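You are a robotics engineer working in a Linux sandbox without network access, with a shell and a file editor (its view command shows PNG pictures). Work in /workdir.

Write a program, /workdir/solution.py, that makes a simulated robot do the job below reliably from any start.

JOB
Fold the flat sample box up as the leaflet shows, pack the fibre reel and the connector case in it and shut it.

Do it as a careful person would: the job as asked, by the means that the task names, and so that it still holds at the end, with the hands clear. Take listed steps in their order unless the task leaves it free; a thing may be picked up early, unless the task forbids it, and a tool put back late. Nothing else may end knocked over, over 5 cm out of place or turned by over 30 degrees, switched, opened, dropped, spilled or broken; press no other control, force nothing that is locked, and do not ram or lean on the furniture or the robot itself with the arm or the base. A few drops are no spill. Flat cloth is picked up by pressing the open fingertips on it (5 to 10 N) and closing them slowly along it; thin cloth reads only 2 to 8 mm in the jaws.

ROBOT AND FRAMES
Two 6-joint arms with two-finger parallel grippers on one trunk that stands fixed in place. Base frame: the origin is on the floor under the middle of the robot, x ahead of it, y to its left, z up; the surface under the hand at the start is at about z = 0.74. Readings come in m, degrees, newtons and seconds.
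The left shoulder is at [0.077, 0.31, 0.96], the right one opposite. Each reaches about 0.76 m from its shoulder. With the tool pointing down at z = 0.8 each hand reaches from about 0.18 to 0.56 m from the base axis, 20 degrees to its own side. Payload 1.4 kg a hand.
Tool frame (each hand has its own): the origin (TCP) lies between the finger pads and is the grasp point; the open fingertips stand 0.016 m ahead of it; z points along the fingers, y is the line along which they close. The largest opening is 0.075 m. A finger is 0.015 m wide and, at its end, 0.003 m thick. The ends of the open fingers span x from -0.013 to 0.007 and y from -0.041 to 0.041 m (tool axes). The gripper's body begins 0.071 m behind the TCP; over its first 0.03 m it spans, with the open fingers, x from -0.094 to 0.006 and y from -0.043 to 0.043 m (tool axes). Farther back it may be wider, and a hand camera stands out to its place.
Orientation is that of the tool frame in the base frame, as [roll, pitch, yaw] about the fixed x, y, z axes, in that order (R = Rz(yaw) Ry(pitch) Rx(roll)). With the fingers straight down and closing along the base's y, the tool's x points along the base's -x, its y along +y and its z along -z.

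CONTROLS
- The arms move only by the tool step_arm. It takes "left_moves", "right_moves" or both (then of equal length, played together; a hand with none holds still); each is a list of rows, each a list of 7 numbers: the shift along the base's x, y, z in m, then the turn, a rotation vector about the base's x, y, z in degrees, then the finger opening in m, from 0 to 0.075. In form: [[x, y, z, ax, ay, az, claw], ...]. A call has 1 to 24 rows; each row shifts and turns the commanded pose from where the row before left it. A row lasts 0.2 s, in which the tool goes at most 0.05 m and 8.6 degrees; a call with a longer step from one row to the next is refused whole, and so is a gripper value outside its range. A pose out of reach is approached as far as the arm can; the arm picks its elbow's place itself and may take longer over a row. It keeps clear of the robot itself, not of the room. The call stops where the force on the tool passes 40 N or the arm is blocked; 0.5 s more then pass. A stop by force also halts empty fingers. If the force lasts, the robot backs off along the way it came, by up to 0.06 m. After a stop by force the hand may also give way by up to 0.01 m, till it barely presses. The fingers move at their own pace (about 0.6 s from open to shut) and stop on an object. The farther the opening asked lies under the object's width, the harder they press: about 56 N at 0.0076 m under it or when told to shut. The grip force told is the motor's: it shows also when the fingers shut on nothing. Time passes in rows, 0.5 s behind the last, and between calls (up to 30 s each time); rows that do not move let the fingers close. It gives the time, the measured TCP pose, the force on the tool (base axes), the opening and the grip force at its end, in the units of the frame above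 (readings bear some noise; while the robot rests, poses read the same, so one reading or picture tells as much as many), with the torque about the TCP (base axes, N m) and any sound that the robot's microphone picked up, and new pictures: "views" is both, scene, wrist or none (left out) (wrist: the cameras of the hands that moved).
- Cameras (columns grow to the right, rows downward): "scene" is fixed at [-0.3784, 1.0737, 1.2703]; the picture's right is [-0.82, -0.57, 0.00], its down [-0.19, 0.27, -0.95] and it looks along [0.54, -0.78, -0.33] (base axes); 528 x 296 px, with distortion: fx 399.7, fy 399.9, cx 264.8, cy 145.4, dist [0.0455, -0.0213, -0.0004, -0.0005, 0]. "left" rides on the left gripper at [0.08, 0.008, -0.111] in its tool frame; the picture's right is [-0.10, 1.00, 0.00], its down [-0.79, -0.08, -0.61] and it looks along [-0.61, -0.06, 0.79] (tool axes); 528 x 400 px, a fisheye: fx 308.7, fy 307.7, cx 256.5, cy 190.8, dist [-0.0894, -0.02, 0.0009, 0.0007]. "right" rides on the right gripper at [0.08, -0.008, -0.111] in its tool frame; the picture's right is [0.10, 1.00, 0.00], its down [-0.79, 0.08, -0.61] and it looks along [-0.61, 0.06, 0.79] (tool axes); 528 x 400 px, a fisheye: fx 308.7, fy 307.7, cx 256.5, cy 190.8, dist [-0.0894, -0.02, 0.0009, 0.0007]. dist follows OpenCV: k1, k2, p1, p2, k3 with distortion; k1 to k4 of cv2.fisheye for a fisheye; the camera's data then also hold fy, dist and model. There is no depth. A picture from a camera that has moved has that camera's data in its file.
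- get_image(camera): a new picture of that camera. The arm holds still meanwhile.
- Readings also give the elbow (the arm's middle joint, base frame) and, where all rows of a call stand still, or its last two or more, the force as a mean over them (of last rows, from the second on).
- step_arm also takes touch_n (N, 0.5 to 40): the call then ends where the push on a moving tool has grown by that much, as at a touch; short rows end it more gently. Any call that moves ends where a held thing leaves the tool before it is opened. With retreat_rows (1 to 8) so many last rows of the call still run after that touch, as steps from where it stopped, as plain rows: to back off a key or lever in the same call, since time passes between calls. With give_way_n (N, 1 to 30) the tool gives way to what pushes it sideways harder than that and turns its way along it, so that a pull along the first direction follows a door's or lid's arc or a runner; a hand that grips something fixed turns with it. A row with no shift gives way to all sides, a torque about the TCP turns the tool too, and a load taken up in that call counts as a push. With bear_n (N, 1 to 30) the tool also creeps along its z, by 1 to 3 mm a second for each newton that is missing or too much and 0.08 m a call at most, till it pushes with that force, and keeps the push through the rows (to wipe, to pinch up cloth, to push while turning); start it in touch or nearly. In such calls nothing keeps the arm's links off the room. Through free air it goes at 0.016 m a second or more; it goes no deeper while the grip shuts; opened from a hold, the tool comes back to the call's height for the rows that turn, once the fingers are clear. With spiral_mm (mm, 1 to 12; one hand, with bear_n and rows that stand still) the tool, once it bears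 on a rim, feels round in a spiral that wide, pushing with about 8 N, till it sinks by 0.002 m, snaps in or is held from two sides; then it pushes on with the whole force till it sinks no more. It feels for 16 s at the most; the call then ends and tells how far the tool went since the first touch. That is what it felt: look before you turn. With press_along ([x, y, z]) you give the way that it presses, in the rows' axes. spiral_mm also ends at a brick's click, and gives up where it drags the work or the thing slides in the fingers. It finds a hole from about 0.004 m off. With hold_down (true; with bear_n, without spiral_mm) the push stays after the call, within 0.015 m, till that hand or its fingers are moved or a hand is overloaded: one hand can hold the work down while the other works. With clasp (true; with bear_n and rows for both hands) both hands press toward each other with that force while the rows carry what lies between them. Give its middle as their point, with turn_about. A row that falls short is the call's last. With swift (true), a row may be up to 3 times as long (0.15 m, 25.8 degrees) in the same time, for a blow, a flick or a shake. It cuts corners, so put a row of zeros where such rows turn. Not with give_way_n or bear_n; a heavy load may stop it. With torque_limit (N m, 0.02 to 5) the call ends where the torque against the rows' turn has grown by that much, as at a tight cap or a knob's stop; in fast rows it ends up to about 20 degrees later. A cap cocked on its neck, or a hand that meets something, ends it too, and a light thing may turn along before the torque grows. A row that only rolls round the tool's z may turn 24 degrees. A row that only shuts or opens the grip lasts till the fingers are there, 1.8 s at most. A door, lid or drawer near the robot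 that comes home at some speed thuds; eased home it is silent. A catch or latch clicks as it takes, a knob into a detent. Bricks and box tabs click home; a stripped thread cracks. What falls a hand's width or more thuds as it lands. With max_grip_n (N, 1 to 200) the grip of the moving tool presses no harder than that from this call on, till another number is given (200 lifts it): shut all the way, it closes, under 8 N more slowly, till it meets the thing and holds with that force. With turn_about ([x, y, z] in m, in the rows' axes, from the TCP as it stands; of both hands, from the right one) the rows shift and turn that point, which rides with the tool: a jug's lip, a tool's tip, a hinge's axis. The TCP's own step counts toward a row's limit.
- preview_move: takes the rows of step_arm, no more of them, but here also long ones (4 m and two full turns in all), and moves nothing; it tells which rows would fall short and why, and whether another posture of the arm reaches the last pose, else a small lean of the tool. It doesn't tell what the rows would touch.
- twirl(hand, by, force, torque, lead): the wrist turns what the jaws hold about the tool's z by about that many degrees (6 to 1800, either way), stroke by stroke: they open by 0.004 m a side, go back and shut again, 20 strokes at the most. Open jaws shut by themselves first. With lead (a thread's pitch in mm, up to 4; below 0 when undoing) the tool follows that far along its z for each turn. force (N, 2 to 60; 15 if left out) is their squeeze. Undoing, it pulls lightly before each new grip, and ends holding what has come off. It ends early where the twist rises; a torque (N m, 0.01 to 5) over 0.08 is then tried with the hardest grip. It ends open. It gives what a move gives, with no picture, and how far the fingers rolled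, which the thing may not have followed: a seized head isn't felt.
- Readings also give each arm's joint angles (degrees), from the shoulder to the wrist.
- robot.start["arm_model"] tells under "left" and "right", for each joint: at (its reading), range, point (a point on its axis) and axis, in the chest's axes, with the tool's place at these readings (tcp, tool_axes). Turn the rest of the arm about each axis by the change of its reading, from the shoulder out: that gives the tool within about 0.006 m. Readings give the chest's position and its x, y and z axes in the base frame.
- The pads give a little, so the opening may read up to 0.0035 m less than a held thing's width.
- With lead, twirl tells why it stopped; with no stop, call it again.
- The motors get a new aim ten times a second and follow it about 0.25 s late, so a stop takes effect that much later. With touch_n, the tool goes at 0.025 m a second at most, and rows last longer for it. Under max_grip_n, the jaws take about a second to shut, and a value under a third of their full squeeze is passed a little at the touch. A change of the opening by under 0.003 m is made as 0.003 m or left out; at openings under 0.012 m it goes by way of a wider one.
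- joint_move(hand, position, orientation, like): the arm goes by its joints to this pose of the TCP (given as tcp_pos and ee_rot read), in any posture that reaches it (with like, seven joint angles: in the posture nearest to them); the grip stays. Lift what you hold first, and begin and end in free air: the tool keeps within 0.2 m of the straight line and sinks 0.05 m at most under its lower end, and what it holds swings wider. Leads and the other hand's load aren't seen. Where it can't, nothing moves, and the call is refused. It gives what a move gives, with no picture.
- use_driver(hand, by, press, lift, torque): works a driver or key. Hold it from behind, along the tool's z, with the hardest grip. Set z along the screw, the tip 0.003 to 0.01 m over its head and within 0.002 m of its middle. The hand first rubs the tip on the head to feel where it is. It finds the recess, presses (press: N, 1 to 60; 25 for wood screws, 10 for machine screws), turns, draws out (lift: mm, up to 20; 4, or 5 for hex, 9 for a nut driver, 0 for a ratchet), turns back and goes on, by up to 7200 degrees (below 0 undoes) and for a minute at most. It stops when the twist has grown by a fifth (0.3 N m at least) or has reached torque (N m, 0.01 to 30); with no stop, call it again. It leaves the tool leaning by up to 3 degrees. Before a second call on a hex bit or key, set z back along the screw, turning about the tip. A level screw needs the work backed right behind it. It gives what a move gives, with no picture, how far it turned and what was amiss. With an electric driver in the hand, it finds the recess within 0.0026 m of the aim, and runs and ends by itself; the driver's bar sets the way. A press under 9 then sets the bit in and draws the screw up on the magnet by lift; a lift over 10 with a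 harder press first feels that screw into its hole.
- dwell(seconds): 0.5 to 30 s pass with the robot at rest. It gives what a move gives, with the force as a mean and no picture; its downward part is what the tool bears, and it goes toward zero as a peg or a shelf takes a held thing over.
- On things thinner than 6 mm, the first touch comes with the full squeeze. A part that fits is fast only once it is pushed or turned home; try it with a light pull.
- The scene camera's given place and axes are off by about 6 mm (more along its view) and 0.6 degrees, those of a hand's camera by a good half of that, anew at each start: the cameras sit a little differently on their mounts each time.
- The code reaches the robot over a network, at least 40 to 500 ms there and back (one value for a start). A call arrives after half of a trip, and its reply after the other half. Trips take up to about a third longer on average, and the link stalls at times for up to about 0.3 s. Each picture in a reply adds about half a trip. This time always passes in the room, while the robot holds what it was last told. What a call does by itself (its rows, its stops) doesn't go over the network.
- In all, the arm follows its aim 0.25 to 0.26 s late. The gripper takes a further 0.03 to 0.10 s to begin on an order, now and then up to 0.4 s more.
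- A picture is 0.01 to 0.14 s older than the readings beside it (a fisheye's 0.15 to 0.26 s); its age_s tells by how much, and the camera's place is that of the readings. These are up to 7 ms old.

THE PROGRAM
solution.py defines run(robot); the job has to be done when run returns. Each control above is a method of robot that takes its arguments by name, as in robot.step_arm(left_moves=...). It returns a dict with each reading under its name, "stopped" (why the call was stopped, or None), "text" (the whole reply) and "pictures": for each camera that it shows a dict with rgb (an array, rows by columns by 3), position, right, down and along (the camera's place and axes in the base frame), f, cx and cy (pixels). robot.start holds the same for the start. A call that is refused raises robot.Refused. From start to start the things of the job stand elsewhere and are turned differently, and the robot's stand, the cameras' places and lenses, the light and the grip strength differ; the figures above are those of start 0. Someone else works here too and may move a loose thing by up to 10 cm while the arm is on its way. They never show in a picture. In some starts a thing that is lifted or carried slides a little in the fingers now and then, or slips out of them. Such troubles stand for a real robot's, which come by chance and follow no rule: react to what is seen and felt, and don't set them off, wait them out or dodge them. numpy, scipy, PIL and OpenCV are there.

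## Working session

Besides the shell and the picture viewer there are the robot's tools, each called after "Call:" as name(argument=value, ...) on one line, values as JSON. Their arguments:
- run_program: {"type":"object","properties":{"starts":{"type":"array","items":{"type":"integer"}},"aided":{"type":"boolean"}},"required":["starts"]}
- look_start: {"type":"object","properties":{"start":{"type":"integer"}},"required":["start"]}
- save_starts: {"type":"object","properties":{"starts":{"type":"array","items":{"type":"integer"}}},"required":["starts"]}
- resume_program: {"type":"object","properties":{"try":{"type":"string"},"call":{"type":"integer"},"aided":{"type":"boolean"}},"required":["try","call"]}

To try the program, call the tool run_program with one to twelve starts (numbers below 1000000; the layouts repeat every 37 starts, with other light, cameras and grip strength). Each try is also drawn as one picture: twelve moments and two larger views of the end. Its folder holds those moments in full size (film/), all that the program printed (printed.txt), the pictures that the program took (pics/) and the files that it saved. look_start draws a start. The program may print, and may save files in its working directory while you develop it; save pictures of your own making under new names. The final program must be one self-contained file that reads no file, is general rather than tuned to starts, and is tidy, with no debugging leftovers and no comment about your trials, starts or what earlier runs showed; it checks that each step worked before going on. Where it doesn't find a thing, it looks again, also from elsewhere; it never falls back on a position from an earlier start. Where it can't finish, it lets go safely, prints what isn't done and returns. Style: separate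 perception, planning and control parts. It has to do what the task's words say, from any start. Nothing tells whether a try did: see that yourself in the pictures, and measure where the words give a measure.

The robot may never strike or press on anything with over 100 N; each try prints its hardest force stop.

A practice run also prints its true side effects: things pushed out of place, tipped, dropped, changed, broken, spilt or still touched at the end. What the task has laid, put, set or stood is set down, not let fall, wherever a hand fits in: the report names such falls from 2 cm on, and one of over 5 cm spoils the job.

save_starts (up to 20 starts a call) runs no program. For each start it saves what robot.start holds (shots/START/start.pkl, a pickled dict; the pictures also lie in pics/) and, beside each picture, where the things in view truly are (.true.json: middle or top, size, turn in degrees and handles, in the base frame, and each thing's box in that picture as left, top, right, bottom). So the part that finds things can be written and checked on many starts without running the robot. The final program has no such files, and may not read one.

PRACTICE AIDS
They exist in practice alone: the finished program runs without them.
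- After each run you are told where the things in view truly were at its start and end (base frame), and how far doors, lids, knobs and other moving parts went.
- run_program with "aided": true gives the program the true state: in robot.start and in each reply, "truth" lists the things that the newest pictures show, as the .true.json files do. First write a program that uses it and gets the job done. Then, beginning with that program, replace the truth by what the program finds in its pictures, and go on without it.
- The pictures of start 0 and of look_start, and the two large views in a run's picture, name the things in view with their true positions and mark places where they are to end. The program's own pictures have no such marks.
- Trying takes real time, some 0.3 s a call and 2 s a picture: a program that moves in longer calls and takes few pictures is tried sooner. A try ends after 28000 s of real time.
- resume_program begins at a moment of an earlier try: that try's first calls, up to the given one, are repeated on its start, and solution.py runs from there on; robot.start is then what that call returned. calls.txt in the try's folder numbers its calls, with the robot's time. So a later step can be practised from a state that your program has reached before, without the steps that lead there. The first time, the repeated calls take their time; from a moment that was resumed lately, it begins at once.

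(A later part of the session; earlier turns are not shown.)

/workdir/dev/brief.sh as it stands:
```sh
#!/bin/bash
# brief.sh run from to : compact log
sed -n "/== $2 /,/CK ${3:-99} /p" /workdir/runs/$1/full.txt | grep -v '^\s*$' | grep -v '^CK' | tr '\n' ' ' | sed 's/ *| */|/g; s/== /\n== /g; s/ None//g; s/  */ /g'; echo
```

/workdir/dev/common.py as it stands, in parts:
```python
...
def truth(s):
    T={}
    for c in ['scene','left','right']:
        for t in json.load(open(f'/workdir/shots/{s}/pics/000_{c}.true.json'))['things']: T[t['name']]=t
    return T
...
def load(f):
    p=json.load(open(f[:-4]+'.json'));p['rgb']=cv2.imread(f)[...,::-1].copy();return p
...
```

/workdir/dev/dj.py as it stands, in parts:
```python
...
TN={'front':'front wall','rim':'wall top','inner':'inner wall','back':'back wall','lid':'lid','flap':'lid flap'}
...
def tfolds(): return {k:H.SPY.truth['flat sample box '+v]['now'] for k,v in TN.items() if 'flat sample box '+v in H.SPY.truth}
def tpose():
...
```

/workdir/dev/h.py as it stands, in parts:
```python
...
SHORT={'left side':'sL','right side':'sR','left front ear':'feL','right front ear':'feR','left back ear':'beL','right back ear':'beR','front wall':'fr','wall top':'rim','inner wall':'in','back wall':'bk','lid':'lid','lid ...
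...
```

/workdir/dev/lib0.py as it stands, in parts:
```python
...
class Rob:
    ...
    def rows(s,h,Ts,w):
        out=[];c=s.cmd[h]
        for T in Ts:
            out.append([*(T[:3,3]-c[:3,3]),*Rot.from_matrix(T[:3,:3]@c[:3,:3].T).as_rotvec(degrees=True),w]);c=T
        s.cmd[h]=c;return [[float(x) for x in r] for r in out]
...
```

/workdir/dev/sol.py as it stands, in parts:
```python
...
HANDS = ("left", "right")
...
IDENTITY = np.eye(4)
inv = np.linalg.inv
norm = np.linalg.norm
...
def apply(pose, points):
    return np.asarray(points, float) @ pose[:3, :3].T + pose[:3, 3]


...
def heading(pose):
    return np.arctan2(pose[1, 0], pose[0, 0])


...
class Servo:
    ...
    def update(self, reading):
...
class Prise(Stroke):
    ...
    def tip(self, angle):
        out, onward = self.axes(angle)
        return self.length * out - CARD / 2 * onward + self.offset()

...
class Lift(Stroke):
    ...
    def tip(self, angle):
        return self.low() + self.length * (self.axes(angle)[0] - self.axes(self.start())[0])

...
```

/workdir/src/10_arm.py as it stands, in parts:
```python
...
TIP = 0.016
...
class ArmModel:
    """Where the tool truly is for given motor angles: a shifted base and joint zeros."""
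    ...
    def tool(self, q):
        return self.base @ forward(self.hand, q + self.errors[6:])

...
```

```bash
cd /workdir; python3 dev/v.py 093_start66 218 220 221 236 238 239 w=528 n=3; cat src/64_steps.py | sed -n 1,200p
```

```text
GOOD = 0.012            # worth of a plan that needs no bettering


class Plan:
    """A stroke of one hand, with the hold that the other hand keeps meanwhile."""

    def __init__(self, worth=-1.0, stroke=None, hold=None):
        self.worth, self.stroke, self.hold = worth, stroke, hold
        self.rock = self.horn = None

    def spring(self, box):
        """Tell the holds on the lid how far it stands off the table until they press it."""
        for hold in (self.rock, self.hold):
            local = apply(inv(box.rocked().pose @ box.motions["lid"]), hold.spot) if hold else (0, 0)
            if local[1] > LID_Y:
                hold.sprung = box.on("lid", *local[:2]) - hold.spot
        return self


class Tactics:
    """Plans the steps of the folding: which hand does what, and where the box has to lie for it."""

    def __init__(self, planner):
        self.planner = planner

    def together(self, box, strokes, touched, spots, press, slack, present=None, hands=HANDS, held=("lid",)):
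        """The best stroke and hold, by either hand; `slack` is how far aside the hold may be."""
        planner, best = self.planner, Plan()
        spots = [spot for spot in spots if planner.room.inside(spot) > 0.02]

        def cost(stroke, hold):
            return 0.3 * max(0, abs(apply(inv(stroke.crease), hold.spot)[1]) - slack)

        for hand in hands:
            firsts = planner.ranked(hand, strokes(hand), box, touched)[:8]
            if firsts and 1.3 * firsts[0][0] > best.worth and firsts[0][0] > -0.02 and spots:
                seconds = planner.ranked(other(hand), Hold.options(other(hand), spots, press), box, held)[:30]
                if present and present.hand != hand:
                    seconds += [(worth + 0.004, *rest) for worth, *rest in planner.ranked(other(hand), [present], box, held)]
                best = max(best, Plan(*planner.best_pair(firsts, seconds, cost)), key=lambda plan: plan.worth)
        return best

    def level_stroke(self, way, box, name, touched, slack, present, spots=None, press=15.0, hands=HANDS, **details):
        length, width, alongs, levers, asides = FOLDS[kind(name)]
        spots = spots or [apply(box.crease(name, aside), (lever, 0, CARD / 2)) for lever in levers for aside in asides]

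        def strokes(hand):
            return [option for along in alongs
                    for option in way.options(hand, box.crease(name, along), length, CREASE_MOMENT * width, **details)]

        return self.together(box, strokes, touched, spots, press, slack, present, hands)

    def prise(self, box, name, present=None):
        plan = self.level_stroke(Prise, box, name, ["lid", "flap"], 0.015, present, press=14)
        if plan.stroke and self.planner.room.inside(apply(plan.stroke.crease, (-plan.stroke.length, 0, 0))) < 0.025:
            return Plan()
        return plan

    def lift(self, box, name, present=None):
        return self.level_stroke(Lift, box, name, ["lid", "flap"], 0.05, present)

    def pinch(self, box, name, present=None):
        """A pinch. A panel of the floor is first raised off the table by a press on the lid.
        The front wall is taken by the inner wall, and the floor is held while it is turned up."""
        length, _, alongs, levers, asides = FOLDS[kind(name)]
        panel, root, touched = ("inner", 0.0498, ["rim", "inner"]) if name == "front" else (name, 0, [])
        rocks = PANELS[name][0] == "floor"
        lying = box.sagged().rocked() if rocks else box

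        def strokes(hand):
            return [option for along in alongs for option in Pinch.options(
                hand, box.crease(panel, along), length - root,
                start=box.angle(panel), root=root, rocking=lying.pose @ inv(box.pose))]

        if not rocks:
            return max((Plan(*self.planner.ranked(hand, strokes(hand), box, [name, "lid"])[0][:2]) for hand in HANDS),
                       key=lambda plan: plan.worth)
        hands = ["right" if box.pose[1, 1] > 0 else "left"]
        spots = [lying.on("lid", x, y) for x in (-0.04, 0, 0.04) for y in (0.16, 0.19)]
        plan = self.together(box, strokes, [name] + touched, spots, 6, 1.0, None, hands)
        plan.rock, plan.hold = plan.hold, None
        if plan.stroke and root:
            hand, spots = plan.rock.hand, [box.point(x, y) for x in asides for y in (-0.01, 0.02)]
            beside = self.planner.reach(plan.stroke.hand, plan.stroke.keys()[3:], box, [name] + touched)
            worth, plan.hold, _ = self.planner.ranked(hand, Hold.options(hand, spots, 12), box, ["lid"], beside)[0]
            plan.worth = min(plan.worth, worth + 0.004)
        return plan.spring(box)

    @staticmethod
    def laid(box, name):
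        """The box as it lies when the parent of a panel is pressed onto the table."""
        return box.sagged().rocked() if PANELS[name][0] == "lid" else box

    def sweep(self, box, name, present=None):
        touched = [name] + [child for child, panel in PANELS.items() if panel[0] == name]
        return self.level_stroke(Sweep, self.laid(box, name), name, touched, 0.09, present).spring(box)

    def roll(self, box, name, present=None):
        spots = [box.point(x, y) for x in (-0.035, 0, 0.035) for y in (0.03, 0.05)]
        touched = ["front", "rim", "inner", ("front ear", 1), ("front ear", -1)]
        return self.level_stroke(Roll, box, name, touched, 0.06, present, spots, 12)

    def lid_strokes(self, way, hand, box):
        _, width, alongs, _, _ = FOLDS["back"]
        length = WALL + 0.005 if way is Raise else 0.085
        return [option for along in alongs for option in way.options(
            hand, box.crease("back", along), length, CREASE_MOMENT * width, box=box)]

    def raise_back(self, box, name, present=None):
        spots = [box.point(x, y) for x in (-0.035, 0, 0.035) for y in (-0.015, 0.01)]
        return self.together(box.folded({"back": 90, "lid": 35}), lambda hand: self.lid_strokes(Raise, hand, box),
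                             BACK_PARTS + SIDES, spots, 13, 0.09, present, held=[])

    def shut(self, box, name, present=None):
        planner, hand = self.planner, "left" if box.pose[1, 1] > 0 else "right"
        if box.angle("back") < 20:
            box = box.folded({"back": 35, "lid": 32})
        horns = [option for along in (0, -0.025, 0.025) for option in Shoehorn.options(other(hand), box.crease("back", along))]
        worth, stroke, horn = planner.best_pair(
            planner.ranked(hand, self.lid_strokes(Shut, hand, box), box, BACK_PARTS + SIDES)[:10],
            planner.ranked(other(hand), horns, box, FRONT_PARTS + BACK_PARTS)[:10],
            lambda a, b: 0.15 * norm(a.crease[:3, 3] - b.crease[:3, 3]) + 0.05 * abs(apply(inv(box.pose), b.crease[:3, 3])[0]))
        plan = Plan(max(worth, -1), stroke, horn and horn.hold())
        plan.horn = horn
        return plan

    def tuck(self, box, name, present=None):
        crease = box.folded({("side", name[1]): 85}).crease(name, -0.012 * name[1])
        spots = [box.point(x, y) for x in (-0.04, 0.04) for y in [-0.04, 0.04] + [-0.145] * (box.angle("front") < 5)]
        spots += [box.point(x, 0.1) for x in (-0.04, 0.04) if box.angle("back") < 5]
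        return self.together(box, lambda hand: Tuck.options(hand, crease, 0.04, CREASE_MOMENT * 0.038),
                             [name, ("side", name[1])], spots, 12, 1.0, present)

    def worth(self, box, steps, enough):
        """The worth of the poorest of some steps (planning method, panel), if it is above `enough`."""
        least = 1.0
        for method, name in steps:
            least = min(least, method(box, name).worth)
            if least <= enough:
                break
        return least

    def clearance(self, box):
        """How far the box keeps from the leaflet and the robot."""
        points = np.pad(box.corners(), ((0, 0), (0, 1)))
        gaps = [self.planner.room.leaflet_gap(points), gap_to_block(points, *BODY_BLOCKS[1])]
        high = points[points[:, 2] > TABLE_Z + 0.03]
        gaps += [gap_to_block(high, BODY_BLOCKS[0][0] - 0.03 * UP, BODY_BLOCKS[0][1])] if len(high) else []
        return min(gaps)

    def room_for(self, box):
        """How far the box keeps from all things around and from falling off the table."""
        room, corners = self.planner.room, box.corners()
        gaps = [self.clearance(box), room.inside(box.middle()) - 0.03, room.inside(box.outline("floor")).min() + 0.045]
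        return min(gaps + [item.gap_to_outline(corners) for item in self.planner.items.values()])

    def off_leaflet(self, box, pose):
        """A pose of the box, drawn back a little if that gets it clear of the leaflet."""
        lack = 0.015 - self.planner.room.leaflet_gap(np.pad(box.at(pose).corners(), ((0, 0), (0, 1))))
        return frame((-lack / 0.88, 0, 0)) @ pose if 0 < lack < 0.022 else pose

    def way_to(self, box, pose):
        """Poses of the box on its way to another pose."""
        middle = frame(apply(inv(box.pose), box.middle()) * (1, 1, 0))
        count = int(max(norm(pose[:3, 3] - box.pose[:3, 3]) / 0.02,
                        np.degrees(abs(wrap(heading(pose) - heading(box.pose)))) / 5)) + 2
        return [blend(box.pose @ middle, pose @ middle, t) @ inv(middle) for t in np.linspace(0, 1, count)]

    @staticmethod
    def walls(box):
        """The walls by which the box can be taken."""
        walls = [("side", s) for s in (1, -1) if 35 < box.angle(("side", s)) < 110]
        return walls + ["front"] * box.rolled()

    def mover(self, box, pose):
        """The best way to bring the box to a pose: by a standing wall if there is one, else by dragging."""
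        planner, poses = self.planner, self.way_to(box, pose)
        walls = self.walls(box)
        clear = min(self.room_for(box.at(on_way)) for on_way in poses)
        if clear < min(0.012, self.room_for(box) - 0.003):
            return -1.0, None
        if walls:
            ranking = [self.carries(hand, [option for wall in walls for option in Carry.options(hand, box, wall, poses)], box)[0]
                       for hand in HANDS]
            return max(ranking, key=lambda entry: entry[0])[:2]
        turning = abs(wrap(heading(pose) - heading(box.pose))) > 0.02
        spots = [(0, 0.05), (0, 0), (0, 0.095)]
        if turning:
            spots = list(product((-0.104, 0.104), [-0.1, 0.098] + [0.2] * (box.angle("lid") < 3)))
        paths = [np.array([apply(on_way, (*spot, CARD)) for on_way in poses]) for spot in spots]
        paths = [path for path in paths if planner.room.inside(path).min() > 0.02]
        left, right = (planner.ranked(hand, Drag.options(hand, paths), box)[:25] for hand in HANDS)
        if turning:
            worth, *drags = planner.best_pair(left, right, lambda a, b: 0.05 * max(0, 0.3 - norm(a.spot - b.spot)))
        else:
            worth, *drags = max(left + right, key=lambda entry: entry[0], default=(-1, None))[:2]
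        return max(worth, -1), Slide(poses, *drags)

    def carries(self, hand, options, box):
        """Rank grips on the walls; a wall that hangs over the table's edge is better left alone."""
```

View /tmp/v.png

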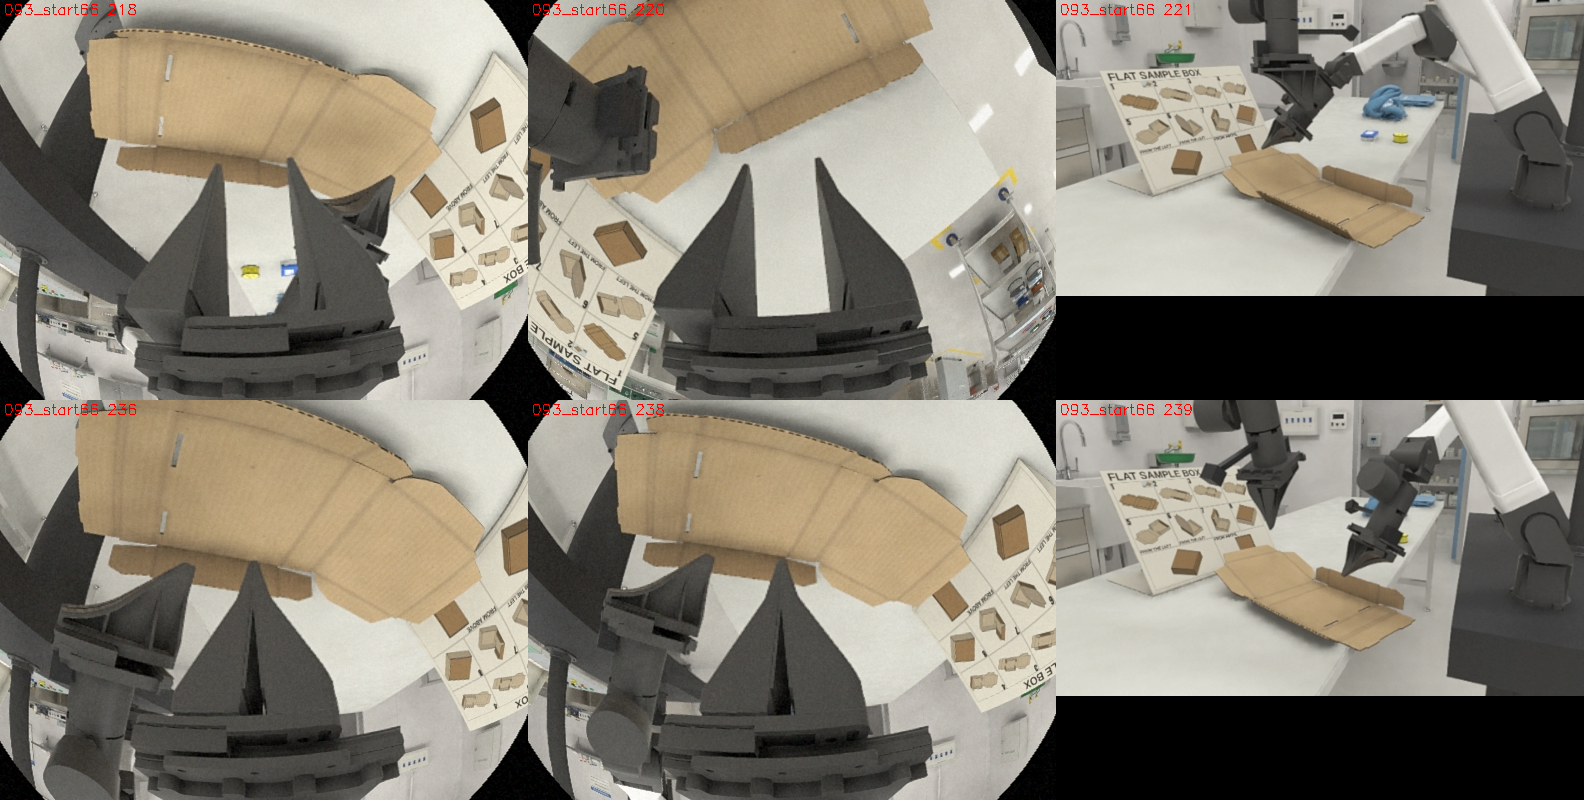

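```bash
cd /workdir; cat > dev/tr.py <<'E'
"""tr.py RUN from to: truth and tool (model) in the box frame, call by call"""
import sys,pickle,numpy as np
sys.path.insert(0,'/workdir/dev')
import h as H
from dj import *
log=pickle.load(open(f'/workdir/runs/{sys.argv[1]}/log.pkl','rb'))
class S: truth={};fresh={}
H.SPY=S;prev={}
import glob
off=IDENTITY
for n,name,kw,r,st in log:
    S.fresh={t['name']:t for t in r.get('truth',[])};S.truth.update(S.fresh)
    if 'flat sample box' not in S.truth: continue
    f=tfolds()
    if int(sys.argv[2])<=n<=int(sys.argv[3]) and name!='get_image':
        B=tpose();o=[]
        for h in HANDS:
            if h+'_moves' in kw:
                m=ArmModel(h);m.errors=st[h][2]
                q=np.radians(np.delete(r[h+'_joint angles'],2))-st[h][3]
                o.append(f"{h[0]}{len(kw[h+'_moves'])} {(1000*apply(inv(B)@m.tool(q),(0,0,TIP))).round().astype(int)} F{(B[:3,:3].T@r[h+'_force']).round().astype(int)} w{1000*r[h+'_width']:.0f}")
        print(n,*o,(1000*B[:2,3]).round().astype(int),f"{np.degrees(heading(B)):.0f} t{S.truth['flat sample box']['tilt']:.0f}",*[f'{SHORT[TN[k]]}={v:.0f}' for k,v in f.items() if abs(v-prev.get(k,0))>1.5],r.get('heard') or '',(r.get('stopped') or '')[:40])
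        for k,v in f.items():
            if abs(v-prev.get(k,0))>1.5: prev[k]=v
E
grep -n "class " src/10_arm.py src/40_cal.py; python3 dev/tr.py 093_start66 222 275
```

```text
src/10_arm.py:94:class ArmModel:
src/40_cal.py:5:class Calibration:
222 l13 [-154 -164  196] F[-1  5  1] w30 [403 177] -112 t0 lid=19 sL=52 sR=85 feR=-12 beR=-8  
223 r10 [  3 -28  58] F[-11   1  -3] w0 [403 177] -112 t0  
224 r15 [  8 -30  -3] F[11  0 18] w0 [414 189] -114 t0 lid=21  
225 l18 [-112    3   61] F[  4 -10   0] w0 [415 189] -114 t0  
226 l9 [-117    3   24] F[-3 -1  7] w0 [415 189] -114 t0 sL=41  
227 l2 [-125    1   11] F[-4 -1  6] w0 [415 189] -114 t0 sL=19  
228 l2 [-126    1   10] F[-6  0  4] w0 [415 189] -114 t0 sL=16  
229 l6 [-86   0   6] F[-4  8 -2] w0 [415 189] -114 t0 sL=34  
230 l4 [-68  -2  15] F[-5  6 -3] w0 r4 [  7 -30  -1] F[10 -1 18] w0 [415 189] -114 t0  
231 l4 [-29  -4  29] F[-4  3 -1] w0 r4 [  7 -31  -1] F[12  0 18] w0 [415 189] -114 t0  
232 l10 [-84  -3  10] F[ 6 -8  1] w0 r10 [  8 -30  -1] F[10 -1 18] w0 [415 189] -114 t0  
233 l7 [-82   0  56] F[ 2  0 -4] w0 [415 189] -114 t0  
234 r13 [ 11 -23  73] F[-12   0  -2] w0 [418 192] -114 t0  
235 l18 [-77  -4 132] F[-5  7  0] w0 [418 192] -114 t0  
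237 l8 [-133   -2  179] F[ 6 -8 -3] w0 [418 192] -114 t0  
240 r6 [  4 -33  52] F[14  1  1] w0 [418 192] -114 t0  
241 r15 [ 10 -34  -1] F[13 -1 20] w0 [431 204] -116 t0  
242 l13 [-115   34   64] F[ 2 -2  3] w0 [431 204] -116 t0  
243 l10 [-109   33   10] F[ 0 -2  6] w0 [431 204] -116 t0 sL=21  
244 l2 [-112   31    7] F[-1  2  4] w0 [431 204] -116 t0 sL=16  
245 l2 [-113   31    7] F[2 2 2] w0 [431 204] -116 t0  
246 l6 [-109   34    7] F[-7  6 -1] w0 [431 204] -116 t0 sL=13  
247 l4 [-95  28  13] F[-5  8 -4] w0 r4 [ 10 -35  -1] F[14 -1 20] w0 [431 204] -116 t0 sL=30  
248 l4 [-76  33  24] F[-6  8 -3] w0 r4 [  9 -36  -1] F[11 -1 18] w0 [431 204] -116 t0  
249 l4 [-51  25  24] F[-4  4 -3] w0 r4 [ 10 -35  -2] F[ 1 -1 19] w0 [431 204] -116 t0  
250 l4 [-45  26   9] F[-4  6 -3] w0 r4 [ 10 -34  -1] F[ 3 -2 19] w0 [431 204] -116 t0  
251 l3 [-31  24  -1] F[-1 -1  4] w0 r3 [  9 -34  -1] F[ 5 -1 20] w0 [431 204] -116 t0  
252 l12 [-77  31  26] F[ 6 -7  2] w0 r12 [  9 -34  -1] F[ 4 -1 19] w0 [431 204] -116 t0  
253 l7 [-75  32  70] F[ 1  1 -4] w0 [431 204] -116 t0  
254 r13 [ 15 -25  70] F[-14   0  -2] w0 [433 204] -115 t0  
255 l14 [-110  -14  187] F[ 1  1 -3] w0 [433 204] -115 t0  
258 r7 [-25 -32  46] F[2 1 3] w0 [433 204] -115 t0  
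259 r15 [-21 -34   0] F[12  0 15] w0 [446 223] -118 t0  
260 l12 [-119   34   61] F[ 8 -9  0] w0 [446 223] -118 t0  
261 l11 [-110   34    7] F[-1 -1  5] w0 [446 223] -118 t0 sL=16  
262 l2 [-114   32    0] F[ 4 -5  5] w0 [446 223] -118 t0 sL=2  
263 l2 [-113   32    1] F[-1  1  0] w0 [446 223] -118 t0  
264 l6 [-108   35    2] F[-9  7 -1] w0 [446 224] -118 t0 sL=6  
265 l4 [-96  34  10] F[-8  8 -3] w0 r4 [-20 -34   0] F[ 9  0 15] w0 [446 224] -118 t0 sL=20  
266 l4 [-76  33  21] F[-6  7 -2] w0 r4 [-21 -34   0] F[ 8  0 15] w0 [446 224] -118 t0  
267 l4 [-46  25  25] F[0 0 0] w0 r4 [-22 -33   4] F[0 1 2] w0 [447 224] -118 t0  stopped in row 4 (right hand): the arm w
268 l6 [-49  48  14] F[-5  7 -2] w0 r6 [-21 -42   2] F[3 2 3] w0 [425 220] -116 t0  
269 l4 [-41  51   2] F[-1 -1  2] w0 r4 [-22 -38   4] F[-2  1  4] w0 [424 220] -116 t0  
270 l12 [-84  59  30] F[ 8 -8  1] w0 r12 [-21 -37   4] F[-6  2  3] w0 [422 220] -115 t0  
271 l7 [-82  59  73] F[ 0  1 -4] w0 [422 220] -116 t0  
272 r12 [-35 -59  93] F[ 0  1 -3] w0 [404 229] -115 t0  
273 l13 [-98  41 141] F[-4  5  0] w0 [404 229] -115 t0  
```

```bash
cd /workdir; cat > dev/hs.py <<'E'
"""hs.py RUN...: box shift when the holder presses"""
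import sys,pickle,numpy as np,glob
sys.path.insert(0,'/workdir/dev')
import h as H
from dj import *
class S: truth={};fresh={}
H.SPY=S;rows=[]
for run in [r for a in sys.argv[1:] for r in sorted(glob.glob(f'/workdir/runs/{a}*'))]:
    try: log=pickle.load(open(run+'/log.pkl','rb'))
    except Exception: continue
    S.truth={};pB=None;pt={}
    for n,name,kw,r,st in log:
        S.fresh={t['name']:t for t in r.get('truth',[])};S.truth.update(S.fresh)
        if 'flat sample box' not in S.truth or not st or name!='step_arm': continue
        B=tpose();hs=[h for h in HANDS if h+'_moves' in kw]
        for h in hs:
            m=ArmModel(h);m.errors=st[h][2]
            q=np.radians(np.delete(r[h+'_joint angles'],2))-st[h][3];T=m.tool(q);tip=apply(T,(0,0,TIP));A=apply(m.tool(st[h][0]),(0,0,TIP))
            if len(hs)==1 and h in pt and pt[h][2]-tip[2]>.03 and tip[2]<.752 and r[h+'_force'][2]>9 and r[h+'_width']<.002 and len(kw[h+'_moves'])>=12:
                d=T[:2,2]/norm(T[:2,2]);e=np.array([-d[1],d[0]]);sh=(B@inv(pB)@np.r_[tip,1])[:2]-tip[:2]
                loc=apply(inv(B),tip)
                rows.append((run[-11:],n,h[0],np.degrees(np.arcsin(norm(T[:2,2]))),1000*sh@d,1000*sh@e,1000*(tip-A)[:2]@d,1000*(tip-A)[:2]@e,1000*(tip-A)[2],1000*(pt[h]-A)[:2]@d,1000*(pt[h]-A)[:2]@e,1000*loc[0],1000*loc[1],1000*tip[0],1000*tip[1],np.degrees(np.arctan2(d[1],d[0])),r[h+'_force'][2]))
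            pt[h]=tip
        pB=B
print(len(rows));R=np.array([r[3:] for r in rows])
for lo,hi in((0,19),(19,33),(33,50)):
    s=R[(R[:,0]>lo)&(R[:,0]<=hi)];print(lo,hi,len(s),'shift',s[:,1:3].mean(0).round(1),s[:,1:3].std(0).round(1),'miss',s[:,3:6].mean(0).round(1),s[:,3:6].std(0).round(1),'>5mm',(norm(s[:,1:3],axis=1)>5).sum())
print('run n hand tilt | shift along,across | miss along,across,z | hover miss | spot XY | base xy | dir Fz')
for r in rows:
    if np.hypot(r[4],r[5])>6: print(*r[:3],*[f'{v:.0f}' for v in r[3:]])
E
python3 dev/hs.py 093 092
```

```text
320
0 19 200 shift [-0.1 -0. ] [0.6 0.5] miss [-1.4 -0.1 -2.5] [3.8 3.9 1.7] >5mm 0
19 33 96 shift [0.9 0. ] [3.  0.6] miss [-1.6  1.  -3.5] [5.2 6.  1.6] >5mm 4
33 50 24 shift [2.8 0.1] [4.9 1.1] miss [ 0.8 -0.7 -3.2] [6.1 4.1 1.3] >5mm 2
run n hand tilt | shift along,across | miss along,across,z | hover miss | spot XY | base xy | dir Fz
093_start37 299 l 25 13 1 22 4 -1 18 8 57 37 389 -33 -59 25
093_start37 320 l 21 10 2 9 5 -3 2 4 58 44 405 -49 -87 25
093_start66 224 r 30 17 3 5 -7 -4 -6 -9 8 -30 383 194 38 18
093_start66 241 r 30 19 1 4 -6 -2 -9 -6 10 -34 396 210 39 20
093_start66 259 r 44 24 4 13 1 -2 -7 -5 -21 -34 426 257 43 15
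```

```bash
cd /workdir; cat src/75_look.py; dev/brief.sh 093_start72 3 | cut -c1-3500
```

```text
# ---------------------------------------------------------------------------
# Looking: the cameras go where they see, and the planner's beliefs follow
# ---------------------------------------------------------------------------

class Lookout:
    def __init__(self, worker):
        self.worker, self.rig, self.planner = worker, worker.rig, worker.planner
        self.pictures = []

    def look_at(self, focus, groups, hands=HANDS, distances=(0.16, 0.21), avoid=(), enough=0.45):
        """Bring a free hand to a good view of groups of points, away from some earlier ones, and take a picture."""
        worker, rig = self.worker, self.rig
        stances = list(product(range(0, 360, 45), (0, 20, -15), [0], distances))

        def merit(hand, q):
            camera = rig.camera(hand, q)
            return (0.6 * np.mean([self.planner.box.shows(points, camera) for points in groups])
                    - 0.05 * abs(q - rig.servos[hand].aim).max() - 0.3 * camera[2, 3]
                    - sum(2 * max(0, 0.18 - norm(camera[:3, 3] - seen.pose[:3, 3])) for seen in avoid))

        for _ in range(2):
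            views = [(share + merit(hand, q), share, hand, goal) for hand in hands if not (worker.hold and worker.hold.hand == hand)
                     for share, goal, q in self.planner.viewpoints(hand, focus, groups, stances)]
            _, share, hand, goal = max(views, key=lambda view: view[0], default=(0, 0, None, None))
            if share > enough or not self.clear_the_view(hand):
                break
        if hand is None:
            return rig.look(hands[-1])
        worker.go(hand, goal)
        return rig.look(hand)

    def clear_the_view(self, looking):
        return any([self.worker.retire(hand) for hand in HANDS if hand != looking])

    def look_around(self, x, y, hand):
        """A picture of the table about a place, from high up."""
        points = np.array(list(product(x + np.linspace(-0.12, 0.12, 5), y + np.linspace(-0.2, 0.2, 7), [TABLE_Z])))
        return self.look_at(np.array([x, y, TABLE_Z]), [points], [hand], (0.2, 0.25))

    def survey(self):
        """Find the blank, calibrate both arms by it, and find the leaflet and the table's edge."""
        rig, planner, scene = self.rig, self.planner, self.rig.look_from_afar()
        self.pictures = [rig.look(hand) for hand in HANDS]
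        edge = find_edge(self.pictures + [rig.first_pictures[hand] for hand in HANDS])[0]
        planner.room = Room(edge, frame((-0.03, 0, 0)) @ find_leaflet([scene])[0])
        for place in ((0.4, 0.25, "left"), (0.4, -0.1, "right"), (0.4, 0.05, "left"), None):
            pose, score = search_blank(self.pictures + [scene])
            if score > 0.5:
                break
            if place is None:
                raise Trouble("the flat box is not to be seen")
            self.pictures.append(self.look_around(*place))
        planner.box = Box(pose)
        rig.calibration.begin(pose)
        postures = {hand: [] for hand in HANDS}
        for hand, count in (("left", 5), ("right", 6), ("left", 1)):
            self.worker.retire(other(hand))
            self.calibrate(hand, count, postures[hand])
        self.worker.note("sights", len(rig.calibration.sightings), 10 * rig.calibration.solve())
        if rig.calibration.solve() > 16:
            raise Trouble("the flat box has been moved")
        planner.box = Box(rig.calibration.place)
        self.pictures.append(self.look_around(0.42, -0.3, "right"))
        for picture in self.pictures:
            picture.pose = rig.camera(picture.hand, picture.joints)
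        leaflet, score = find_leaflet(self.pictures, frame((0.03, 0, 0)) @ planner.room.leaflet)
        self.worker.note("leaflet", 1000 * planner.room.leaflet[:2, 3], 1000 * leaflet[:2, 3], 100 * score)
        planner.room = Room(find_edge(self.pictures)[0], leaflet if score > 0.03 else planner.room.leaflet)

    def calibrate(self, hand, count, taken):
        """Look at the blank from postures that differ as much as can be from those taken so far."""
        rig, calibration, fitted = self.rig, self.rig.calibration, 0
        stances = list(product(range(0, 360, 30), (-12, 10, 28), (-18, 0, 18), (0.11, 0.18)))
        nearest = np.clip(apply(inv(calibration.place), (0.39, 0.02, TABLE_Z))[1], -0.06, 0.19)
        views = [view for y in (nearest, 0.6 * nearest + 0.025) for view in self.planner.viewpoints(
            hand, apply(calibration.place, (0, y, 0)), [apply(calibration.place, BLANK_EDGE[0][::5])], stances)]
        views = [view for view in views if view[0] > 0.55 * max(view[0] for view in views) and view[2][2] > np.radians(48)]
        for _ in range((count + 4) * bool(views)):
            _, goal, q = max(views, key=lambda view: view[0] * min(
                [norm((view[2] - seen) * (1.5, 1.5, 1.5, 1, 1, 0.5)) for seen in taken] or [1 / (1 + norm(view[2] - rig.servos[hand].aim))]))
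            taken.append(q)
            self.worker.go(hand, goal)
            picture = rig.look(hand)
            self.pictures.append(picture)
            fit = fit_blank(picture, search_blank([picture], calibration.place)[0])
            if fit is not None:
                calibration.add(hand, picture.joints, *fit)
                fitted += 1
            if fitted == count:
                break
        if 2 * fitted < count:
            raise Trouble(f"the {hand} camera cannot make out the flat box")

    def observe(self, folds=(), name=None, pose=None, rocked=False):
        """Bring the belief about the box up to date after a move that should have given it some folds or a pose.

        One panel, by default the first of the folds, is looked at above all. A doubtful fit gets more views."""
        planner, before, folds = self.planner, self.planner.box, dict(folds)
        name = name or next(iter(folds), None)
        planner.box = before.at(before.pose if pose is None else pose).folded(folds)
        tracker, pictures = Tracker(before, planner.box, folds, rocked), []
        if not rocked:
            self.worker.let_go()
        for least in (0.72, 0.62, 0.5):
            box = planner.box
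            groups = [box.corners()] + ([box.outline(name)] if name else [])
            focus = np.mean([box.middle()] + [group.mean(0) for group in groups[1:] * 2], axis=0)
            pictures.append(self.look_at(focus, groups, avoid=pictures, enough=0.3 if rocked else 0.7))
            fit = tracker.fit(pictures[-1])
            self.worker.note("fit", 100 * fit.quality(), name and 100 * fit.quality(name), fit.doubts.get(name))
            if fit.quality() > 0.4:
                planner.box = fit.box
            sure = name not in folds or len(pictures) > 1 or fit.doubts[name] < 3.5 and fit.quality(name) > 0.5
            if fit.quality() > least and sure:
                return
        if fit.quality() <= 0.4:
            raise Trouble("the box is not to be made out")

    def check(self, item, hand):
        """Look at an item from where a hand is, or else search for it; tells whether it was seen from there."""
        pose, score = find_item(item, [self.rig.look(hand)])
        if score > 0.5:
            item.seen_at(pose)
        else:
            self.locate(item)
        return score > 0.5

    def locate(self, item, pictures=()):
        """Find an item in some pictures or else in new ones: where it was or seems to be, and then anywhere."""
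        pictures = list(pictures)
        pose, score = find_item(item, pictures, True) if pictures else (item.pose, 0)
        x, y = (pose if score > 0.3 else item.pose)[:2, 3]
        for place in ((min(x, 0.55), y, "right"), (0.42, -0.3, "right"), (0.45, -0.05, "right"), (0.42, 0.1, "left")):
            if score > 0.5:
                break
            pictures.append(self.look_around(*place))
            pose, score = max((find_item(item, seen, True) for seen in (pictures, pictures[-1:])), key=lambda found: found[1])
        if score < 0.35:
            raise Trouble(f"the {item.name} is not to be seen")
        item.seen_at(pose)


== 3 raising a side position 19|plan ('side', -1) 16 Pinch:r(90,35,-17)@[ 0.36 -0.1 ] Hold:l@[0.38 0.11]z[-0.1 -0.2]|fit 86 87 1|[115] lid=15 [ 0.444 -0.046] 7 err -2,0,0.5 =0+0|=0+0|23=0+54|23=0+97|fit 69 36 1|fit 79 58 1|[131] lid=19 sL=49 wL=0+7 [ 0.448 -0.042] 8 err -2,-1,0.3 position 19|plan ('side', -1) 16 Sweep:l(90,22,18)@[ 0.36 -0.03] Hold:r@[ 0.45 -0.09]z[-0.1 0.4]|63,64,0,8=1+59|81,84,1,8=1+78|101,104,2,8=1+98|121,112,-4,7=1+108|129,133,-0,10=1+130|150,141,-1,8=1+138|158,145,-1,11=1+141|158,148,-1,15=1+144|158,150,-1,18=1+147|158,152,-2,21=1+148|fit 90 86 1|[153] lid=20 sL=85+3 feL=-15 beL=-15-4 [ 0.449 -0.042] 7 err -0,-1,-0.1 
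== 4 raising a side position 11 Carry:r->[ 0.37 -0.01],-45|wall 23|fit 87|[169] lid=20 sL=85+3 feL=-15 beL=-15-3 [ 0.369 -0.009] -45 err -2,-0,0.1 plan ('side', 1) 16 Pinch:r(90,35,17)@[ 0.4 -0.1] Hold:l@[0.45 0.13]z[-0.1 -0.2]|fit 83 62 1|[176] lid=15 sL=85+3 beL=-15 [ 0.37 -0.008] -45 err -2,-1,-0.4 =1+85|=1+85|23=54+85|23=101+85|fit 88 77 1|[193] lid=19+3 sR=51 sL=85 beL=-15 [ 0.367 -0.005] -45 err -0,0,0.3 position 19|plan ('side', 1) 16 Sweep:r(90,22,18)@[ 0.4 -0.09] Hold:l@[0.4 0.03]z[-0.1 -0.4]|67,64,-1,8=65+85|81,79,-1,9=79+85|96,97,-1,10=95+85|114,117,-2,9=115+85|134,135,-3,8=134+85|152,142,-4,8=139+85|158,146,-4,12=142+85|158,148,-4,15=143+85|158,150,-3,19=145+85|158,153,-3,21=147+85|fit 71 90 2|fit 77 92 1|[219] lid=19+3 sR=85 feR=-12 beR=-12 sL=85 feL=-15-4 beL=-15-3 [ 0.366 -0.006] -46 err 1,-2,0.2 
== 5 tucking in a front ear position 15 Carry:l->[ 0.35 -0.05],-0|wall 137|fit 84|[232] lid=20+3 sR=84 feR=-12 beR=-12 sL=85 feL=-15-4 beL=-15 [ 0.351 -0.05 ] 0 err 0,-1,0.3 plan ('front ear', 1) 16 Tuck:r(0,0,-25)@[ 0.44 -0.12] Hold:l@[ 0.39 -0.01]z[ 0.1 -0.1]|19,25,-1,10=22|70,74,5,7=72|119,118,5,4=115|161,163,0,7=160|fit 79 74 3|[247] lid=20+3 sR=77 feR=82 beR=-12 sL=85 feL=-15-3 beL=-15 [ 0.351 -0.051] 0 err -1,-1,0.2 
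== 6 tucking in a front ear position 12 Carry:l->[0.44 0.09],0|wall 234|fit 88|[262] lid=20 sR=85 feR=81 beR=-12 sL=85+3 feL=-15 beL=-15 [0.438 0.086] -0 err -0,-1,0.3 plan ('front ear', -1) 14 Tuck:l(-25,0,-3)@[0.35 0.01] Hold:r@[ 0.48 -0.06]z[-0.1 0.4]|15,16,-1,10=15|61,65,1,9=62|110,111,-1,6=109|156,159,-0,5=154|!! 274 ['left row 6 (row 6: the arm would meet the other arm; short by 0.019 m and 8.0 degrees)'] fit 85 74 2|[279] lid=20 sR=85 feR=81 beR=-12 sL=80 feL=79-3 beL=-15 [0.437 0.087] -0 err -1,1,0.2 position 14|plan ('front ear', -1) 11 Tuck:l(-25,0,-3)@[0.35 0.01] Hold:r@[ 0.48 -0.06]z[-0.1 0.4]|!! 286 ['right row 1 (row 1: the arm would meet the other arm; short by 0.013 m and 2.0 degrees)'] !! 287 ['left row 8 (row 8: the arm would meet the other arm; short by 0.006 m and 2.0 degrees)'] 106,90,-4,10=94|135,119,-7,14=118|164,155,-10,17=149|169,162,-9,21=155|169,164,-9,21=156|169,164,-9,21=157|fit 88 65 2|[300] lid=20 sR=85 feR=81 beR=-12 sL=73 feL=93 beL=-15 [0.437 0.094] -1 err -1,-1,-0.0 
== 7 tucking in a back ear position 10 Carry:l->[0.32 0.09],-0|wall 137|fit 85|[315] lid=20 sR=85 feR=81 beR=-12 sL=73 feL=93 beL=-15 [0.324 0.091] 0 err -0,-0,0.2 plan ('back ear', 1) 18 Tuck:l(0,0,-14)@[0.41 0.16] Hold:r@[ 0.36 -0.05]z[-0.1 0.2]|19,22,1,10=18|67,68,0,8=67|113,115,-3,7=114|160,156,-2,4=153|171,165,-2,8=162|171,170,-1,11=166|fit 83 61 2|[334] lid=20 sR=75 feR=81-3 beR=95 sL=73-3 feL=93 beL=-15 [0.324 0.091] 0 err 2,-1,0.3 
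== 8 tucking in a back ear position 15 Carry:l->[0.44 0.09],-0|wall 238|fit 86|[350] lid=20 sR=85 feR=81 beR=95 sL=73 feL=92 beL=-15-3 [0.44 0.092] -0 err 1,-0,0.1 plan ('back ear', -1) 18 Tuck:l(0,0,-14)@[0.35 0.16] Hold:r@[ 0.4 -0.05]z[-0.1 0.2]|13,28,0,10=31|73,82,12,7=75|127,130,4,4=36|171,174,1,3=36|fit 86 66 2|[367] lid=20 sR=85 feR=81 beR=95 sL=77 feL=92 beL=36 [0.44 0.093] -0 err 1,-0,-0.5 position 21|plan ('back ear', -1) 18 Tuck:l(0,0,-3)@[0.35 0.17] Hold:r@[ 0.4 -0.05]z[-0.1 0.2]|68,76,5,10=75|121,122,8,7=105|167,171,3,6=161|174,178,4,3=168|fit 87 86 2|[383] lid=18 sR=85 feR=81 beR=95+3 sL=69 feL=92 beL=97 [0.439 0.093] -0 err 1,-1,-0.4 
== 9 rolling the front wall position 18|plan ('side', -1) 15 Carry:l->[0.44 0.09],-0|wall 331|fit 85 63 2|[398] lid=19 sR=85 feR=81 beR=95+3 sL=85 feL=92 beL=97+3 [0.446 0.09 ] -0 err 0,0,0.1 position 21|plan front 18 Pinch:r(90,45,0)@[ 0.43 -0.04] Hold:l@[0.4 0.08]z[ 0.1 -0.2] Hold:l@[0.41 0.25]z[-0.1 -0.2]|fit 90 85 1|[403] lid=14 feR=81 beR=94+4 feL=92 beL=97 [0.447 0.09 ] -0 err -3,-2,-0.1 =0+-0+0|=0+-0+0|23=11+15+20|23=40+18+26|fit 87 78 3|[421] fr=17+6 rim=6 in=12-12 lid=19 sR=85 feR=81 beR=94+3 sL=85 feL=92 beL=97 [0.449 0.096] -0 err -3,-1,0.2 position 14 Carry:l->[0.38 0.08],-0|wall 168|fit 82|[438] fr=17+7 rim=6-6 in=12-11 lid=19 sR=85 feR=81 beR=94+3 sL=85+3 feL=92 beL=97 [0.381 0.079] 0 err -1,0,0.2 plan front 15 Roll:r(90,14,15)@[0.37 0. ] Hold:l@[0.38 0.13]z[ 0.2 -0.6]|56,58,-0,10=45+13+19|90,92,2,8=81+12+18|116,123,4,10=91+15+22|147,143,4,7=91+27+27|167,169,1,10=91+50+28|185,183,0,8=91+62+28|[8.4 1.1],293=88+85+67|[-1.3 4.1],86=90+71+109|[-3. 27.2],129=91+79+102|~~ 460 heard click, click ~~click 460 [-2.9 26.8],125=91+80+101|=90+79+100|fit 80 73 10|fit 77 77 10|[467] fr=90-4 rim=79 in=100 lid=21 sR=89 feR=90-10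 beR=94 sL=89 feL=90 beL=97 [0.389 0.076] 0 err -1,2,-0.3 
== 10 creasing a wing position 6 Carry:r->[ 0.45 -0.02],45|wall 23|fit 86|[485] fr=90 rim=79 in=100 lid=21 sR=89 feR=90-10 beR=94 sL=91+3 feL=90 beL=97+3 [ 0.449 -0.022] 45 err -3,2,0.0 plan ('wing', 1) 12 Pinch:l(-90,35,17)@[0.36 0.18]|=0|=0|23=51|23=101|fit 76 89 3|[501] rim=79 in=100 lid=20 sR=89 feR=90-11 beR=94 wR=52-3 sL=91 beL=97 [ 0.454 -0.023] 47 err -1,-2,-0.4 position 16|plan ('wing', 1) 13 Sweep:l(-90,33,0)@[0.38 0.16] Hold:r@[0.34 0.09]z[0.1 0.2]|63,66,-2,8=63|83,84,-3,8=78|101,103,-3,8=98|120,117,-2,7=115|134,138,-3,8=140|155,151,-4,7=154|168,169,-4,8=172|172,170,-4,8=172|172,170,-4,8=172|172,169,-4,9=172|172,170,-4,9=172|fit 80 88 2|[530] fr=90 rim=79 in=100 lid=17 sR=89 beR=94 wR=102 sL=91 beL=97 [ 0.453 -0.023] 47 err 1,0,0.3 
== 11 creasing a wing position 12 Carry:r->[ 0.44 -0.18],-0|wall 23|fit 86|[546] fr=90 rim=79 in=100 lid=18 sR=89 feR=90-11 beR=94 wR=102 sL=91 beL=97+3 [ 0.438 -0.176] 1 err 0,2,-0.0 plan ('wing', -1) 14 Pinch:r(-90,35,0)@[0.35 0.03]|=0|=0|23=50|23=100|fit 80 31 2|fit 82 68 2|[563] fr=90 rim=79 in=100 lid=18 sR=89 beR=94 wR=102 sL=91+3 beL=97+3 wL=51 [ 0.437 -0.177] -0 err -3,1,0.3 position 19|plan ('wing', -1) 16 Sweep:r(-90,33,0)@[0.35 0.03] Hold:l@[0.43 0.05]z[-0.1 -0.4]|!! 567 ['right row 5 (row 5: the arm would meet the other arm; short by 0.006 m and 1.0 degrees)'] !! 568 ['left row 1 (row 1: the arm would meet the other arm; short by 0.01 m and 1.0 degrees)'] !! 574 stopped in row 16 (left hand): the arm was blocked (hand on something outside); the commanded pose is now the measured one [] 64,80,2,8=51|97,118,10,6=51|135,144,-14,3=51|161,168,7,3=51|172,190,-0,3=51|fit 68 3 15|fit 81 64 1|[594] fr=90 rim=78 in=100 lid=25 sR=89 beR=94 wR=102 sL=91+3 beL=96 wL=51 [ 0.452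 -0.222] 0 err -3,-1,0.2 position 17|plan ('wing', -1) 14 Sweep:r(-90,33,18)@[ 0.37 -0.05] Hold:l@[0.42 0.01]z[-0.1 -0.4]|64,73,1,8=59|90,94,2,7=78|111,99,-5,5=82|116,114,-3,9=97|131,130,-2,10=115|147,148,0,10=136|165,165,0,10=155|174,176,-0,10=166|fit 88 86 3|[618] fr=90 rim=78 in=100 lid=17 sR=89 beR=94 wR=102 sL=91+3 beL=96+3 wL=95+5 [ 0.452 -0.223] -0 err -2,-0,0.3 
== 12 creasing the flap position 15|plan flap 12 Pinch:l(-90,45,17)@[0.4 0.03]|=1|=1|23=42|23=80|fit 79 88 3|[634] fr=90 rim=78 in=100 lid=18 flap=40 sR=89 beR=94 wR=102 sL=91+3 beL=96 wL=95+4 [ 0.451 -0.223] 0 err -1,-2,0.2 position 21|plan flap 18 Sweep:l(-90,33,0)@[0.45 0.04] Hold:r@[ 0.4 -0.03]z[0.1 0.1]|52,58,3,8=57|75,79,2,7=76|96,90,2,7=89|107,106,1,8=108|123,123,1,8=126|128,128,-0,8=132|fit 75 72 4|fit 78 74 2|[657] rim=78 in=100 lid=17 flap=68 sR=89 beR=94 wR=102 sL=91 beL=96 wL=95 [ 0.452 -0.222] 1 err -2,-2,0.4 
== 13 raising the back wall position 2 Carry:r->[ 0.4 -0.04],23|wall 23|fit 86|[672] fr=90 rim=78 in=100 lid=18 flap=68-3 sR=89 beR=94 wR=102 sL=92 beL=96 wL=95 [ 0.404 -0.036] 22 err -0,-2,0.1 plan back 8 Raise:l(-90,45,0)@[0.41 0.05] Hold:r@[ 0.38 -0.07]z[-0.1 0.4]|!! 677 stopped in row 7 (left hand): the force on the tool passed its limit at 40 N (the readings are from after the stop); the commanded pose is now the measured one [] [ 0.5 14. ]=13+60|[ 5.9 13.7]=6+60|[ 6.4 10.2]=7+57|[4.6 6.2]=7+56|24,49,3,10=21+51|64,73,13,7=30+51|88,88,8,4=27+49|91,90,8,4=26+47|fit 24 12 5|fit 32 33 3|fit 58 55 2|[698] fr=90-14 rim=78-27 in=100 bk=11+7 lid=30-6 flap=68+16 sR=89 beR=94+8 wR=102+3 sL=92+3 beL=96+6 wL=95 [ 0.413 -0.093] 3 err -2,7,-0.2 fit 65 76 2|fit 74 87 2|[703] fr=90-14 rim=78-27 in=100 bk=11+5 lid=30-7 flap=68+9 sR=89 beR=94 wR=102 sL=92 beL=96 wL=95 [ 0.413 -0.093] 3 err 1,-0,0.0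 fit 65 76 2|fit 79 81 1|[709] fr=90-12 rim=78 in=100 bk=11+4 lid=30-6 flap=68 sR=89 beR=94+3 wR=102 sL=92 beL=96 wL=95 [ 0.413 -0.093] 3 err -0,-2,0.2 position 6|plan back 5 Raise:l(-90,45,18)@[ 0.37 -0.02] Hold:r@[ 0.38 -0.11]z[0.1 0.4]|[7. 6.1]=15+37|[8.3 6.6]=9+36|36,60,7,10=13+36|75,89,14,7=14+46|fit 14 32 4|!! 726 ['right row 17 (row 17: joint 4 at its end (1 is at the shoulder); short by 0.006 m and 6.0 degrees)'] fit 32 31 2|fit 29 25 2|[732] fr=90-12 rim=78 in=100 bk=10+28 lid=28+4 flap=68 sR=89 beR=94+3 wR=102 sL=91+3 beL=81+16 wL=95 [ 0.426 -0.167] 6 err -13,72,-2.0 Trouble in raising the back wall: the box is not to be made out. fit 14|fit 14|fit 18|[743] fr=90-12 rim=78 in=100 bk=10+28 lid=28+4 flap=68 sR=89 beR=94+3 wR=102 sL=91+3 beL=81+16 wL=95 [ 0.426 -0.167] 6 err -13,72,-2.0 Trouble in raising the back wall: the box is not to be made out. fit 17|fit 16|fit 23|[754] fr=90-12 rim=78 in=100 bk=10+28 lid=28+4 flap=68 sR=89 beR=94+3 wR=102 sL=91+3 beL=81+16 wL=95 [ 0.426 -0.167] 6 err -13,72,-2.0 Trouble in raising the back wall: the box is not to be made out. Traceback (most recent call last): File "/workdir/dev/e4.py", line 52, in go print(f'\n
== {i} {n}');watch_for(f);assert job.attempt(n,f),'GAVE UP';print();job.lookout.pictures=job.lookout.pictures*(i==0);ck(job,str(i));brief=[f'{i}:{spy.n}'] ~~~~~~~~~~~^^^^^ AssertionError: GAVE UP 
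```

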